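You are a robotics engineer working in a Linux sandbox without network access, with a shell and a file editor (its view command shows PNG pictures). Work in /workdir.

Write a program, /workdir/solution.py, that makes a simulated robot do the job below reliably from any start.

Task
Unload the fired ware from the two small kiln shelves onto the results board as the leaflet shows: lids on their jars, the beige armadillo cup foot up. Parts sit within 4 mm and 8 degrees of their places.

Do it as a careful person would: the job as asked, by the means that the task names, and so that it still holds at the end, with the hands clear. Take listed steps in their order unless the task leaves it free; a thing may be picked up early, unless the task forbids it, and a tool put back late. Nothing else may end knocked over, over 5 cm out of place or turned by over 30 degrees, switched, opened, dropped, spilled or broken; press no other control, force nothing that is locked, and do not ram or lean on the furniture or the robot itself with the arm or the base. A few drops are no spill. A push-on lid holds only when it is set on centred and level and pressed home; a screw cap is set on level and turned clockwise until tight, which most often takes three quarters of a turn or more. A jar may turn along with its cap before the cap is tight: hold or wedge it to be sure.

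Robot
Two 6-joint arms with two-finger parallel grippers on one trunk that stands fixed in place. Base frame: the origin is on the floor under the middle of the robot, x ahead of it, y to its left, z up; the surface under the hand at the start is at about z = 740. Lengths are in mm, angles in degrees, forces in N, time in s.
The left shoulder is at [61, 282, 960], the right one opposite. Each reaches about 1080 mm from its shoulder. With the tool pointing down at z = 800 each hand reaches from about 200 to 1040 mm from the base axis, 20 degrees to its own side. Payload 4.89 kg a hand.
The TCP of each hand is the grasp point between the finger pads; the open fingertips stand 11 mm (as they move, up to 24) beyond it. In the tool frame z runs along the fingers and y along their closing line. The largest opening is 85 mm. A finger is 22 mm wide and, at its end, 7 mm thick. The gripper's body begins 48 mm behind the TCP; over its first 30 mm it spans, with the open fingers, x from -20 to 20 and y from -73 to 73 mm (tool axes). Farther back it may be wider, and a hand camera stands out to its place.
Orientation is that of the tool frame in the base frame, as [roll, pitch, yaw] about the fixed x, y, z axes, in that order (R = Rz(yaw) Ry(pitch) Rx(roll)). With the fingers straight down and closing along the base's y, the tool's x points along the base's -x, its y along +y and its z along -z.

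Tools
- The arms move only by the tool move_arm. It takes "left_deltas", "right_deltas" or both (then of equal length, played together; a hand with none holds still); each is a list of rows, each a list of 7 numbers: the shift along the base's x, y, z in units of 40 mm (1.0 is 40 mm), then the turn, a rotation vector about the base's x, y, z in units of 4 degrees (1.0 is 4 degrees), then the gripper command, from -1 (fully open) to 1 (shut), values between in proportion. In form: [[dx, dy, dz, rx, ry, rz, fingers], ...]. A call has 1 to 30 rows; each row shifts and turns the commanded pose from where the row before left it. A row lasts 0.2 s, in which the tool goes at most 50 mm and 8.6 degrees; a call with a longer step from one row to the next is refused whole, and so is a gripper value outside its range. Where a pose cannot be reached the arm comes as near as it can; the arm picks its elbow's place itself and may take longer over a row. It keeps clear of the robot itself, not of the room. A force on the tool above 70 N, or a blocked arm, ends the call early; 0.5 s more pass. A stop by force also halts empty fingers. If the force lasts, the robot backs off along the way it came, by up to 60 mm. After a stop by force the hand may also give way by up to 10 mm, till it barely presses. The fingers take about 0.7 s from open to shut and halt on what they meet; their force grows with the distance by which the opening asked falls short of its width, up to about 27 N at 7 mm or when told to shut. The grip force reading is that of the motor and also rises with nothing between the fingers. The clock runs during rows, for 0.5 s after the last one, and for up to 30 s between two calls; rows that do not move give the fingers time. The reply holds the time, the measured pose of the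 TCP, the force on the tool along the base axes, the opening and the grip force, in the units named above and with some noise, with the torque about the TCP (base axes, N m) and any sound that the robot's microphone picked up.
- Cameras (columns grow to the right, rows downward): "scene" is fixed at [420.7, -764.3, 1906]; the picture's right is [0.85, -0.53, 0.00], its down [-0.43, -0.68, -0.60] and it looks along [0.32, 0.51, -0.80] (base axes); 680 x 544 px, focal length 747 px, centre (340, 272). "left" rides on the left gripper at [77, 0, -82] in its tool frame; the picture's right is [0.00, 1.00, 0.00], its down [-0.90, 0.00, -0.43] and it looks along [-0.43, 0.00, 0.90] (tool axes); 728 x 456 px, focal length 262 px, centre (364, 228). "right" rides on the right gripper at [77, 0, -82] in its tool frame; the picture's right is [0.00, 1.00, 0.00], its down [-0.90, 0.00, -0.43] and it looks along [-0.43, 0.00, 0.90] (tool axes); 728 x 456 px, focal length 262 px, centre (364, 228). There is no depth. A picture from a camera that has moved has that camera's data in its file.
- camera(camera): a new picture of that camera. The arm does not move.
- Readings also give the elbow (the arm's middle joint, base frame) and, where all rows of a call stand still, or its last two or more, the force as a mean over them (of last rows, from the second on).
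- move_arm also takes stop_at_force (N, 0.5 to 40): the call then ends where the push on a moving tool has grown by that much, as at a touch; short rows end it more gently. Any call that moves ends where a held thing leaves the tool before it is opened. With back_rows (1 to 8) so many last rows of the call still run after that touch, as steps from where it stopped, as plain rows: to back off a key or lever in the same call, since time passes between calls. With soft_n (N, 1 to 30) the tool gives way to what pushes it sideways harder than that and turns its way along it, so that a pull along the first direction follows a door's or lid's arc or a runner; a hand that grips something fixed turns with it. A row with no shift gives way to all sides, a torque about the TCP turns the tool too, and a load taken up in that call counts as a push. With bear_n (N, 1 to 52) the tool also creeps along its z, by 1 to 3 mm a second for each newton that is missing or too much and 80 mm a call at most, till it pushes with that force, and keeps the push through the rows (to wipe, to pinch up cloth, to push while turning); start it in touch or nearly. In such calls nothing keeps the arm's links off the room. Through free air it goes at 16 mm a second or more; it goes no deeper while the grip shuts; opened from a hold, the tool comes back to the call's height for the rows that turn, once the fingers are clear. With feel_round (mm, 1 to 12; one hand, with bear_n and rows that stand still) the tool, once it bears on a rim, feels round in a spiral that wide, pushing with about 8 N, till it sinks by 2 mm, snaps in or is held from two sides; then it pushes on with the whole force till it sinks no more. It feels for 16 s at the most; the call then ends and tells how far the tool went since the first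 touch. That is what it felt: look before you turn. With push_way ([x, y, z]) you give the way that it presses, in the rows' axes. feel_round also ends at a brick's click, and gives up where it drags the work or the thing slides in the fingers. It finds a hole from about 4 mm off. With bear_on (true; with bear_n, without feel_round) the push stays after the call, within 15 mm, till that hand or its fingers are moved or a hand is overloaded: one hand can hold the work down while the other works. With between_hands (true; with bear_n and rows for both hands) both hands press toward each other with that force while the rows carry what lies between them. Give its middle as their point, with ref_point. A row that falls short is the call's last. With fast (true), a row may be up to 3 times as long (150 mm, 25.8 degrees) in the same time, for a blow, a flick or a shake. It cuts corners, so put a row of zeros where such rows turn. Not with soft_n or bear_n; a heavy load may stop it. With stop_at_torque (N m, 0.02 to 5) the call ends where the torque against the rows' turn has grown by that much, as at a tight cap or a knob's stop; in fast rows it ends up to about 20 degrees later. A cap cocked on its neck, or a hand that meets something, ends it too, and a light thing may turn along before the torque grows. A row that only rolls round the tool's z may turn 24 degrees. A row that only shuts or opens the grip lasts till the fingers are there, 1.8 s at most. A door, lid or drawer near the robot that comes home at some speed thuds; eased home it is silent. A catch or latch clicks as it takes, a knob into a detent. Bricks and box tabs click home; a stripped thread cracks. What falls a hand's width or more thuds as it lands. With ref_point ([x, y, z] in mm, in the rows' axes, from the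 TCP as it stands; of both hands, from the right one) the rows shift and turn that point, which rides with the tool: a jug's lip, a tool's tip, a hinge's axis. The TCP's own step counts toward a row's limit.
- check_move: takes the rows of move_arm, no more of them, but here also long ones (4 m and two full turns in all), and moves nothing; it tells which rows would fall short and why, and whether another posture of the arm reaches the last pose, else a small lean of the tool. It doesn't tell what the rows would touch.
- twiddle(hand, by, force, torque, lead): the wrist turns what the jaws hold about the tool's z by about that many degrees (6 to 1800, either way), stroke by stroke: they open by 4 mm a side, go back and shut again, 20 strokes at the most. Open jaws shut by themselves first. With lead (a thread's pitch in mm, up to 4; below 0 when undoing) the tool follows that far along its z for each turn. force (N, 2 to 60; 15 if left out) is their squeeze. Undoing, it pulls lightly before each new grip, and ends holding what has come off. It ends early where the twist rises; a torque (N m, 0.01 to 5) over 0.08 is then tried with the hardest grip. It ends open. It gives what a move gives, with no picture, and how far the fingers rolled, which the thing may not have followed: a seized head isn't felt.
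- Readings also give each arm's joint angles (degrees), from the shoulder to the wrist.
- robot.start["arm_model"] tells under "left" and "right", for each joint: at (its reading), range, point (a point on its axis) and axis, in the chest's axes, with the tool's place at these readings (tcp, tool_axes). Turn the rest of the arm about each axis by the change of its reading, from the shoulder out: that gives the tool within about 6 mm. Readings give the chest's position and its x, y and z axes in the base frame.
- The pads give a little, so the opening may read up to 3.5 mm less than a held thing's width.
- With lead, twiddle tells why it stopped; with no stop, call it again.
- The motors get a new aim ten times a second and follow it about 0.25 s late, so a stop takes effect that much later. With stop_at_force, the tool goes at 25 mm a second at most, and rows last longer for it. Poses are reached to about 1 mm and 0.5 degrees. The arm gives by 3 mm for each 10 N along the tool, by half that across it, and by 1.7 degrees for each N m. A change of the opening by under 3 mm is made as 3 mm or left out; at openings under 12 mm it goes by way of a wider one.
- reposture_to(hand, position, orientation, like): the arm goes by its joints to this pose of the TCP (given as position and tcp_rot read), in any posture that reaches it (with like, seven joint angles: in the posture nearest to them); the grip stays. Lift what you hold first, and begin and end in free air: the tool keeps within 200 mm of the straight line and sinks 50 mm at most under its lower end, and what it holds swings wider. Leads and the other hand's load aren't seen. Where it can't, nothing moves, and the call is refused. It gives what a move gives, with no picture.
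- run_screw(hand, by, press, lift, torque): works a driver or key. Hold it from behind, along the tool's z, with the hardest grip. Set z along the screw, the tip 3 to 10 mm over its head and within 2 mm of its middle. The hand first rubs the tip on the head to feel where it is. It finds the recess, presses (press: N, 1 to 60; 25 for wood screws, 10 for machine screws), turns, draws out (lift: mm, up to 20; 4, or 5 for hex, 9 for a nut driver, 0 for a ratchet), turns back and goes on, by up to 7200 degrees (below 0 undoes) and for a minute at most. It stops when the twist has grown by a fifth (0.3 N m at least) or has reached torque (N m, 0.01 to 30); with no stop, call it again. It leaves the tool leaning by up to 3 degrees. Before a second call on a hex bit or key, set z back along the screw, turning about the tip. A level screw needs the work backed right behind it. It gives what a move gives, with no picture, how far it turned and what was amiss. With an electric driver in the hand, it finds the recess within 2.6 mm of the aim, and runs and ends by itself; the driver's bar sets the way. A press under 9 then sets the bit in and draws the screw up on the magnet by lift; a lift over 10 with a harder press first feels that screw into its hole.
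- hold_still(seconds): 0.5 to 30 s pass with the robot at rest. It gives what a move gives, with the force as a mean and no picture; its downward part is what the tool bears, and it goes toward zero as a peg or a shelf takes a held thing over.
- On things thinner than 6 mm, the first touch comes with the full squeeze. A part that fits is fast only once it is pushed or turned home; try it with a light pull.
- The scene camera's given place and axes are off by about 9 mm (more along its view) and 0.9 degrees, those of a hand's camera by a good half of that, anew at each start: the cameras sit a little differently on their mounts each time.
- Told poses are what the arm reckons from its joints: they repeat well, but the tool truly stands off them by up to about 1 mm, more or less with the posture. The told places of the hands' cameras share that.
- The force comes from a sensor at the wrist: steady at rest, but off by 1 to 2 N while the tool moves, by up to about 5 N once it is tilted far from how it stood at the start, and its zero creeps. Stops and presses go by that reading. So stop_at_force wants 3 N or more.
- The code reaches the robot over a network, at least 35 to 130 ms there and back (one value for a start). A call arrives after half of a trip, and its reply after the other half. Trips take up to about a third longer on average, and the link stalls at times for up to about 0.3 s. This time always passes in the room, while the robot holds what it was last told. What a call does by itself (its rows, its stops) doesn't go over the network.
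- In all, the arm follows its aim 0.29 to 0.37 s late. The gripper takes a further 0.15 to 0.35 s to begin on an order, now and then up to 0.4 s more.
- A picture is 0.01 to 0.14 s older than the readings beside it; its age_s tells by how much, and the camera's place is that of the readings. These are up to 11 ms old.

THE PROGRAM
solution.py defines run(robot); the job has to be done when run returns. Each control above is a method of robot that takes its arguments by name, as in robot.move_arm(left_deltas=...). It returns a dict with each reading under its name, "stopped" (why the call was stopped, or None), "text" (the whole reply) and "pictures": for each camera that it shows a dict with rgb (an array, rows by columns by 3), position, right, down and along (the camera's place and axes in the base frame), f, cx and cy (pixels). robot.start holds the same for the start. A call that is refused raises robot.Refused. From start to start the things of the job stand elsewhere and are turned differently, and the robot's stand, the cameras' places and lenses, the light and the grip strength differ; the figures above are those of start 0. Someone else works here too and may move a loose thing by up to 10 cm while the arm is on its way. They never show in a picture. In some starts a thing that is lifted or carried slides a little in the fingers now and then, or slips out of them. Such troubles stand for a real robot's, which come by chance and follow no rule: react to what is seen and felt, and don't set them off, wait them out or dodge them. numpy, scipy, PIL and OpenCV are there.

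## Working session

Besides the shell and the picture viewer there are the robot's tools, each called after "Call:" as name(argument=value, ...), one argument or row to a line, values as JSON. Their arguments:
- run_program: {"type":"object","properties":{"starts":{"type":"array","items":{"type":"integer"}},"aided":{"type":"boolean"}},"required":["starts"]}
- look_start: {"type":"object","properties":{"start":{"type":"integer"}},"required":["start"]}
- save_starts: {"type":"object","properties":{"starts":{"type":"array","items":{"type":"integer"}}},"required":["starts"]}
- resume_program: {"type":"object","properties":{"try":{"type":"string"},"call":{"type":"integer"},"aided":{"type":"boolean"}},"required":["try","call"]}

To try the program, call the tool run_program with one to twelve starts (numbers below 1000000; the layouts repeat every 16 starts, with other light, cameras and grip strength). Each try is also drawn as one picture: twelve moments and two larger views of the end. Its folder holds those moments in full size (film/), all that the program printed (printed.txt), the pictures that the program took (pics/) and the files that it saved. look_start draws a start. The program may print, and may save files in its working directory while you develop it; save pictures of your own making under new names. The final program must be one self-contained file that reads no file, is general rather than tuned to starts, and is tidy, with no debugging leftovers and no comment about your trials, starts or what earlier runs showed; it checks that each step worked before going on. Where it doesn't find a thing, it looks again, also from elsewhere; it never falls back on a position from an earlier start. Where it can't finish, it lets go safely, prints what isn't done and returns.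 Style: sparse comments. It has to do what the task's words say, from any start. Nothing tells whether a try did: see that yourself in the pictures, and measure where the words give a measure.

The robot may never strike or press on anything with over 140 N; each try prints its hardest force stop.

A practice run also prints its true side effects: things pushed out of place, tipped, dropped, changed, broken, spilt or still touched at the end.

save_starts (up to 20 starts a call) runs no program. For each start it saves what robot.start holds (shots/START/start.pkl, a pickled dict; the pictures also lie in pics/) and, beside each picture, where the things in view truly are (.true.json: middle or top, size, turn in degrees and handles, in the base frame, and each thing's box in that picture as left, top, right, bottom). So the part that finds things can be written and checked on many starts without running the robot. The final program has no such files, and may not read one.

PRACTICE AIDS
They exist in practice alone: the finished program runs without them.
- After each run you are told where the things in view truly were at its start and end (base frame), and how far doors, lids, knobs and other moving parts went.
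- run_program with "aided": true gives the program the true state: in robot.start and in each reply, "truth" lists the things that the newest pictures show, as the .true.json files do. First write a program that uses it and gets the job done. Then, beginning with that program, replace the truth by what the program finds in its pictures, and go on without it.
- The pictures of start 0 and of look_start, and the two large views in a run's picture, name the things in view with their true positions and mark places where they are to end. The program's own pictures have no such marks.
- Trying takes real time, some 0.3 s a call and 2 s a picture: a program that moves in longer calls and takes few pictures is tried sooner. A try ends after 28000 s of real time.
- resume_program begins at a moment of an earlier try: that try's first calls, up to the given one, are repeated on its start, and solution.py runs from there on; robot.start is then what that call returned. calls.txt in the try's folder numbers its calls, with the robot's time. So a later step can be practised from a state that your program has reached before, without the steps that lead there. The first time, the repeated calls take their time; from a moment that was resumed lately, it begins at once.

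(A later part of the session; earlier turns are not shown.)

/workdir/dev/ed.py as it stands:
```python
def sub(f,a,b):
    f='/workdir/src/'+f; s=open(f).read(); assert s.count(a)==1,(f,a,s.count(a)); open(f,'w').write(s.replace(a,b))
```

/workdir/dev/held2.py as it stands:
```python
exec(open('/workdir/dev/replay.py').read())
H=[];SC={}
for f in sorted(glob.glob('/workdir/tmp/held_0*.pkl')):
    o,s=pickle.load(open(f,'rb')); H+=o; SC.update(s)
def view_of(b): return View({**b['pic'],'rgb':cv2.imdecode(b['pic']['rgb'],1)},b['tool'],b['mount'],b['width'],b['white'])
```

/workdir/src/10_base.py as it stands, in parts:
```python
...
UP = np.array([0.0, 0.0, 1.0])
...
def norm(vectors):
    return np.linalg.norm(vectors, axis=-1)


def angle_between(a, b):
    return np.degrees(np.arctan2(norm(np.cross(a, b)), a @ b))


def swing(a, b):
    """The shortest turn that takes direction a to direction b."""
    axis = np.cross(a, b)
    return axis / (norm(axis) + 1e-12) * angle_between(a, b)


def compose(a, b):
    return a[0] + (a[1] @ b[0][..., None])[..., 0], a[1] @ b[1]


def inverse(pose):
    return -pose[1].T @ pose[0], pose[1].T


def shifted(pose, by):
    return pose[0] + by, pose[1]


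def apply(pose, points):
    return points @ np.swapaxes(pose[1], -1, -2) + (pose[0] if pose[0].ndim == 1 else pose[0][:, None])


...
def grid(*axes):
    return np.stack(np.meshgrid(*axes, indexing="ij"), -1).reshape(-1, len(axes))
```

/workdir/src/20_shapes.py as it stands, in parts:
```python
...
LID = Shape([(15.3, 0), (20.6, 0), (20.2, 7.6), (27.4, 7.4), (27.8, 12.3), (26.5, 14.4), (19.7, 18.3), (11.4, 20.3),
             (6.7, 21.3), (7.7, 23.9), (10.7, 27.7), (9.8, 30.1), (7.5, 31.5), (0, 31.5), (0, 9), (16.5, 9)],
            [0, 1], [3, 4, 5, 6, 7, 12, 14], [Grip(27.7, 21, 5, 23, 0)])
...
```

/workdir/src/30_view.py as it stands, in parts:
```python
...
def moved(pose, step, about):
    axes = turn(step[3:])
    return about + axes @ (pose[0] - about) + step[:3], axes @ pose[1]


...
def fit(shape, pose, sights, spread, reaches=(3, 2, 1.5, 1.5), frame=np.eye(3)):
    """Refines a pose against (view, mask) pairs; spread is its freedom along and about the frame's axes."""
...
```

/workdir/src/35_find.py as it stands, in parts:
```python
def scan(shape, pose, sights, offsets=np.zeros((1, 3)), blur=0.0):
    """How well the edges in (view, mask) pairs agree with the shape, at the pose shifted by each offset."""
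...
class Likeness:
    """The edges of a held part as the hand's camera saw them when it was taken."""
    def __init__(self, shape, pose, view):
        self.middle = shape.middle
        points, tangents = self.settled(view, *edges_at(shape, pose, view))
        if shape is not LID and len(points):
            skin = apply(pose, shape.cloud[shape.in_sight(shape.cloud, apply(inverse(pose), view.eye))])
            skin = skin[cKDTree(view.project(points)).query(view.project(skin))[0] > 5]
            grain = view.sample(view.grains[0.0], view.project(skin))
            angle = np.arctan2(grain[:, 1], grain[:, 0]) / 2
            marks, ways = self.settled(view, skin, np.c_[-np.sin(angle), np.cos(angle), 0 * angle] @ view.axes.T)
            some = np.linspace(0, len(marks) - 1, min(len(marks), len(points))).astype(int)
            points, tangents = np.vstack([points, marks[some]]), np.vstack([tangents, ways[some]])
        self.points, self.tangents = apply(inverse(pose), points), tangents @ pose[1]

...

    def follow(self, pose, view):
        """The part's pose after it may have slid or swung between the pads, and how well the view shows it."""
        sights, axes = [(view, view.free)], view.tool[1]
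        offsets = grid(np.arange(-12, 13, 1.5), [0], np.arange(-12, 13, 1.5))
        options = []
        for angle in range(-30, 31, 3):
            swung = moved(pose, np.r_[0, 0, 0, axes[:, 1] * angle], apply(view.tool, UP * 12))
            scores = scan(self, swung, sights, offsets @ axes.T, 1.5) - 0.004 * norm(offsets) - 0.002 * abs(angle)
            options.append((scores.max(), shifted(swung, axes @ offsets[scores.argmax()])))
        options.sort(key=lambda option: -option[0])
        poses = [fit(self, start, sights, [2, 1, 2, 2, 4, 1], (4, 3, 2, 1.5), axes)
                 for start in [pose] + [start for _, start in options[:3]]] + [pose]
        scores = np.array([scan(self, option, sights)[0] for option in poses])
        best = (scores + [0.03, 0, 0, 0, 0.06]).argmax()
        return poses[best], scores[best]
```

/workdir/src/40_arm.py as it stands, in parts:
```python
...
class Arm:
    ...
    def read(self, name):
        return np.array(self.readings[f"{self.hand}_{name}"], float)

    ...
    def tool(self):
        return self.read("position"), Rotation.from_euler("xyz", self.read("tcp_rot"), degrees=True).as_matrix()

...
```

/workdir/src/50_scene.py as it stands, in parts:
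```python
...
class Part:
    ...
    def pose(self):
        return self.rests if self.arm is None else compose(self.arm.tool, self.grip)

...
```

View /workdir/tmp/m.png

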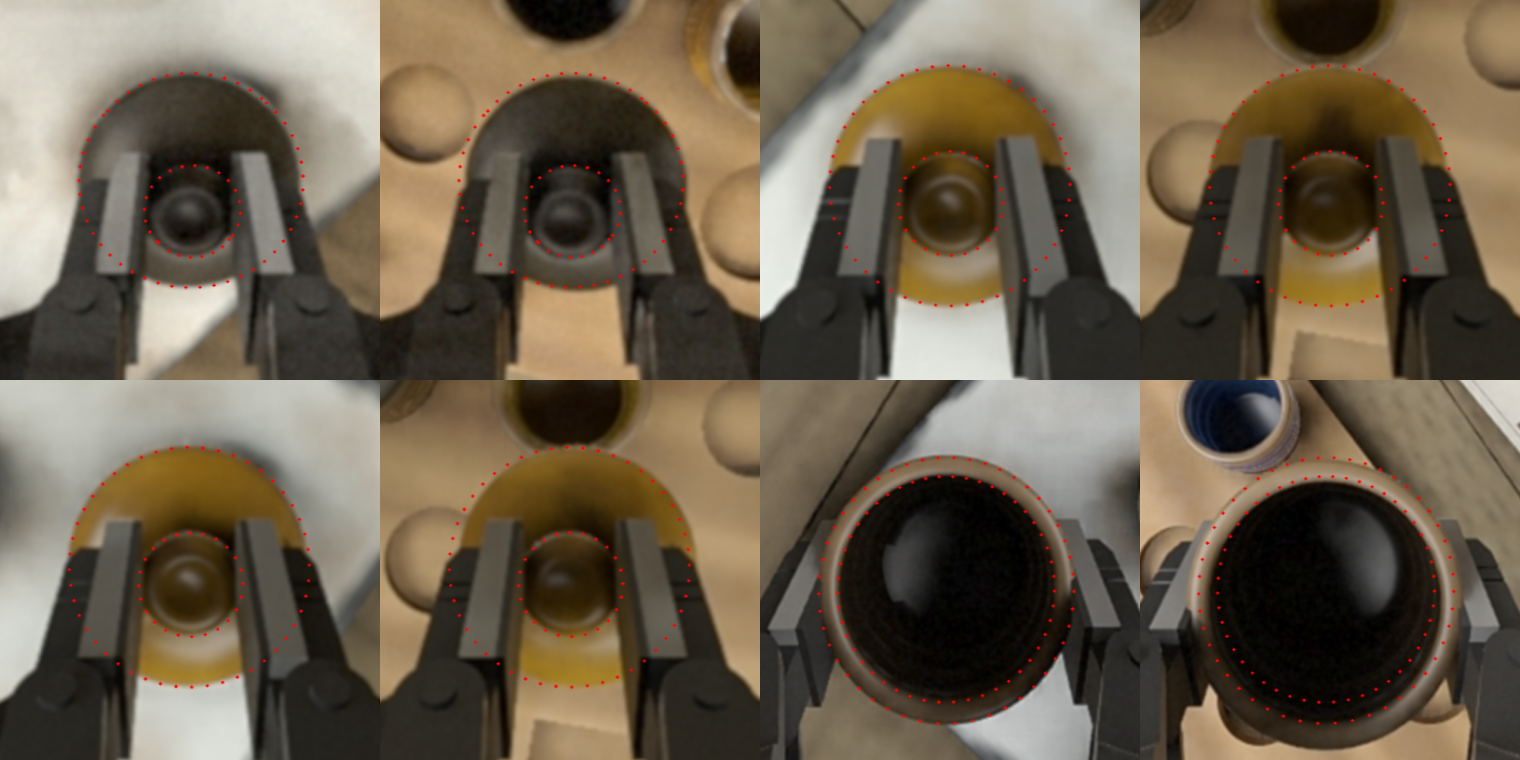

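```bash
cd /workdir; python3 - <<'E'
exec(open('/workdir/dev/ed.py').read())
s=open('/workdir/src/35_find.py').read()
i=s.index('    def follow(self, pose, view):')
s=s[:i]+'''    def follow(self, pose, view):
        """The part's pose after it may have slid or swung between the pads, and how well the view shows it."""
        sights, axes, pivot = [(view, view.free)], view.tool[1], apply(pose, self.middle)
        offsets = grid(np.arange(-18, 19, 1.5), [0], np.arange(-12, 31, 1.5)) @ axes.T
        offsets = offsets[norm(offsets) <= self.slack]
        starts = []
        for angle in range(-24, 25, 3):
            swung = moved(pose, np.r_[0, 0, 0, axes[:, 1] * angle], pivot)
            scores = scan(self, swung, sights, offsets, 1.5) - 0.003 * norm(offsets) - 0.01 * abs(angle) / self.play
            starts.append((scores.max(), shifted(swung, offsets[scores.argmax()])))
        starts = [pose] + [start for _, start in sorted(starts, key=lambda start: -start[0])[:3]]
        spread = [2, 0.3, 2, self.play, self.play, 0.5]
        poses = [pose] + [fit(self, start, sights, spread, (5, 4, 3, 2, 1.5), axes) for start in starts]
        scores = np.array([scan(self, option, sights)[0] for option in poses])
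        doubts = [0.02 * angle_between(option[1][:, 2], pose[1][:, 2]) / self.play
                  + 0.004 * norm(apply(option, self.middle) - pivot) + 0.02 * (option is not pose) for option in poses]
        best = (scores - doubts).argmax()
        return poses[best], scores[best]
'''
s=s.replace('''        self.middle = shape.middle
        points, tangents = self.settled''','''        self.middle = UP * apply(inverse(pose), apply(view.tool, UP * 10))[2]
        self.play, self.slack = (5, 8) if shape is LID else (1, min(32, shape.height))
        points, tangents = self.settled''')
open('/workdir/src/35_find.py','w').write(s)
E
cat > dev/held_bench.py <<'E'
exec(open('/workdir/dev/held2.py').read())
from multiprocessing import Pool
for a in sys.argv[1:]: exec(a)
def one(k):
    d,name,rec=H[k]; S=KIND[rec[0]['kind']]; v0=view_of(rec[0]); pose=rec[0]['pose']; g0=g=compose(inverse(v0.tool),pose)
    L=Likeness(S,pose,v0); out=[]
    for b in rec[1:]:
        v=view_of(b); p,sc=L.follow(compose(v.tool,g),v)
        if sc>.35: g=compose(inverse(v.tool),p)
        est=apply(g,S.middle)-apply(g0,S.middle); rot=swing(g0[1][:,2],g[1][:,2]); tilt=angle_between(compose(v.tool,g)[1][:,2],UP)
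        true=apply(inverse(v.tool),b['true'][0])-apply(inverse(v0.tool),rec[0]['true'][0]) if b['true'] and rec[0]['true'] else None
        out.append((d[9:],name,b['n'],sc,est,rot,true,tilt,b['true'] and b['true'][1]))
    return out
if __name__=='__main__':
    with Pool(2) as p: R=sum(p.map(one,[k for k in range(len(H)) if H[k][2][0]['kind'] in globals().get('KINDS',KIND)]),[])
    for kind in KIND:
        Q=[r for r in R if r[1].endswith(kind)]; T=[r for r in Q if r[6] is not None]
        if Q: print(kind,len(Q),'min score %.2f'%min(r[3] for r in Q),'est rms',np.sqrt(np.mean([r[4]**2 for r in Q],0)),'err rms',np.sqrt(np.mean([(r[4]-r[6])**2 for r in T],0)) if T else '','tilt err %.2f'%np.sqrt(np.mean([(r[7]-r[8])**2 for r in T])) if T else '')
    for r in R:
        if (r[6] is not None and (norm(r[4]-r[6])>2.2 or abs(r[7]-r[8])>2.3)) or norm(r[4])>2.5 or norm(r[5])>2.5: print(*r[:3],'%.2f'%r[3],r[4].round(1),r[5].round(1),'true',None if r[6] is None else r[6].round(1),'tilt %.1f'%r[7],r[8])
E
export OMP_NUM_THREADS=1 OPENBLAS_NUM_THREADS=1; time python3 dev/held_bench.py | sed 's/  */ /g'
```

```text
jar 86 min score 0.44 est rms [1.54 0.05 4.54] err rms [0.63 0.52 0.46] tilt err 0.59
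lid 124 min score 0.72 est rms [0.33 0.42 0.46] err rms [0.54 0.45 0.57] tilt err 1.14
vase 46 min score 0.61 est rms [0. 0. 0.] err rms [0.52 0.41 0.54] tilt err 0.41
cup 114 min score 0.40 est rms [1.63 0.04 2.89] err rms [0.57 0.67 0.66] tilt err 0.49
ring 81 min score 0.47 est rms [0.07 0. 0.02] err rms [0.51 0.56 0.61] tilt err 0.35
pack 20 min score 0.56 est rms [0. 0. 0.] err rms 
16 amber jar 82 0.79 [-5.7 0.1 16.4] [-0.3 -0. -0.1] true [-5.9 1.2 15.6] tilt 0.3 0
16 amber jar 84 0.80 [-5.7 0.1 16.4] [-0.3 -0. -0.1] true [-6. 0.9 16.1] tilt 0.3 0
17 amber lid 100 0.84 [-0.6 0. 1.2] [-0.1 -3.1 -0.1] true [-0.2 0. 0.9] tilt 3.1 0
18 green cup 190 0.60 [-0. -0. -0.] [-0. 0. -0.] true [1. 2.8 0.7] tilt 0.3 1
18 green cup 192 0.62 [-0. -0. -0.] [-0. 0. -0.] true [1. 2.6 0.6] tilt 0.3 1
20 black jar 66 0.70 [-5.5 0. 19.5] [-0. 1. -0.] true [-6. -0.3 19. ] tilt 1.1 0
20 black jar 68 0.68 [-5.5 0. 19.5] [-0. 1. -0.] true [-5.9 -0.3 19.2] tilt 2.0 1
20 black jar 70 0.68 [-5.5 0. 19.5] [-0. 1. -0.] true [-6. 0.3 19. ] tilt 0.8 1
21 green cup 176 0.62 [ 0. -0. -0.] [-0. 0. -0.] true [2.4 1. 0.5] tilt 0.1 0
22 black jar 77 0.66 [4.2 0.2 3. ] [-0.4 4.7 -0.2] true [5.1 0.1 2.5] tilt 2.0 0
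22 black jar 79 0.65 [4.2 0.2 3. ] [-0.4 4.7 -0.2] true [5.4 0.7 3.5] tilt 1.2 1
22 beige cup 259 0.72 [-10.1 0.2 17.8] [-0.6 0.7 -0.3] true [-10.5 -0.6 17.6] tilt 74.2 75
22 beige cup 265 0.76 [-10.1 0.2 17.8] [-0.6 0.7 -0.3] true [-10.2 0.2 17.2] tilt 2.0 3
22 beige cup 267 0.76 [-10.1 0.2 17.8] [-0.6 0.7 -0.3] true [-10.5 0.3 17.7] tilt 2.0 3
22 beige cup 289 0.57 [-0. -0. -0.] [ 0. -0. -0.] true [0. 0.2 2.5] tilt 179.8 180
22 beige cup 291 0.53 [-0. 0. -0.] [ 0. -0. -0.] true [0. 0.1 3.1] tilt 179.8 180
23 black lid 138 0.92 [-0.1 1.3 -1.1] [-3.1 -0.1 -0.8] true [-0.8 1.7 0.3] tilt 3.3 5
23 black lid 140 0.86 [-0.1 1.3 -1.1] [-3.1 -0.1 -0.8] true [-0.1 2. 0.4] tilt 2.3 4
23 black lid 142 0.86 [-0.1 1.3 -1.1] [-3.1 -0.1 -0.8] true [-1. 1.4 0.1] tilt 2.3 4
23 beige cup 255 0.40 [ 0. 0. -0.] [-0. 0. -0.] true [-0.9 1.3 1.6] tilt 179.9 179
28 amber lid 143 0.81 [-1.7 -0.1 1.9] [0.1 0. 0. ] true [ 0.3 0.3 -0.2] tilt 0.2 0
28 amber lid 145 0.75 [-1.7 -0.1 1.9] [0.1 0. 0. ] true [-0.9 0.5 0.4] tilt 1.0 1
28 amber lid 147 0.78 [-1.7 -0.1 1.9] [0.1 0. 0. ] true [-0.5 -0.1 0.5] tilt 1.0 1
29 amber lid 128 0.75 [-0.7 0.7 1.4] [-1.5 -0.4 -0.7] true [-0.6 1. 1.7] tilt 1.8 6
29 amber lid 130 0.79 [-0.7 0.7 1.4] [-1.5 -0.4 -0.7] true [-1. 1.4 2.1] tilt 1.8 6
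29 amber lid 134 0.80 [0. 1.2 0.8] [-2.7 -0.3 -1.3] true [-0.4 1.6 1.8] tilt 2.6 6
29 amber lid 138 0.88 [0. 1.2 0.8] [-2.7 -0.3 -1.3] true [-0.7 1.3 1.1] tilt 2.2 5
29 amber lid 140 0.87 [0. 1.2 0.8] [-2.7 -0.3 -1.3] true [-0.9 1.5 1.1] tilt 0.6 4
29 amber lid 152 0.86 [-0.3 1.6 0.1] [-3.3 -0.2 -1.6] true [0.2 1.9 1.1] tilt 3.6 6
29 amber lid 154 0.83 [-0.3 1.6 0.1] [-3.3 -0.2 -1.6] true [-0.1 1.5 0.3] tilt 2.8 5
29 amber lid 156 0.81 [-0.3 1.6 0.1] [-3.3 -0.2 -1.6] true [-0.2 1.3 0.5] tilt 1.5 4
8 black jar 66 0.47 [ 1.9 -0.1 -6. ] [0.1 0.2 0.1] true [ 2.1 -0.2 -5.9] tilt 0.2 2
8 black jar 68 0.47 [ 1.9 -0.1 -6. ] [0.1 0.2 0.1] true [ 2.2 -0.3 -6.6] tilt 4.0 6
8 blue lid 112 0.89 [-0.1 0.8 0.7] [-2. -0.7 -0.5] true [0.4 0.4 0.3] tilt 2.1 5
8 blue lid 114 0.92 [-0.1 0.8 0.7] [-2. -0.7 -0.5] true [0. 0.4 0.4] tilt 1.0 4
8 blue lid 116 0.91 [-0.1 0.8 0.7] [-2. -0.7 -0.5] true [-0.2 0.8 0.4] tilt 0.8 4
real	0m27.144s
user	0m50.713s
sys	0m2.044s
```

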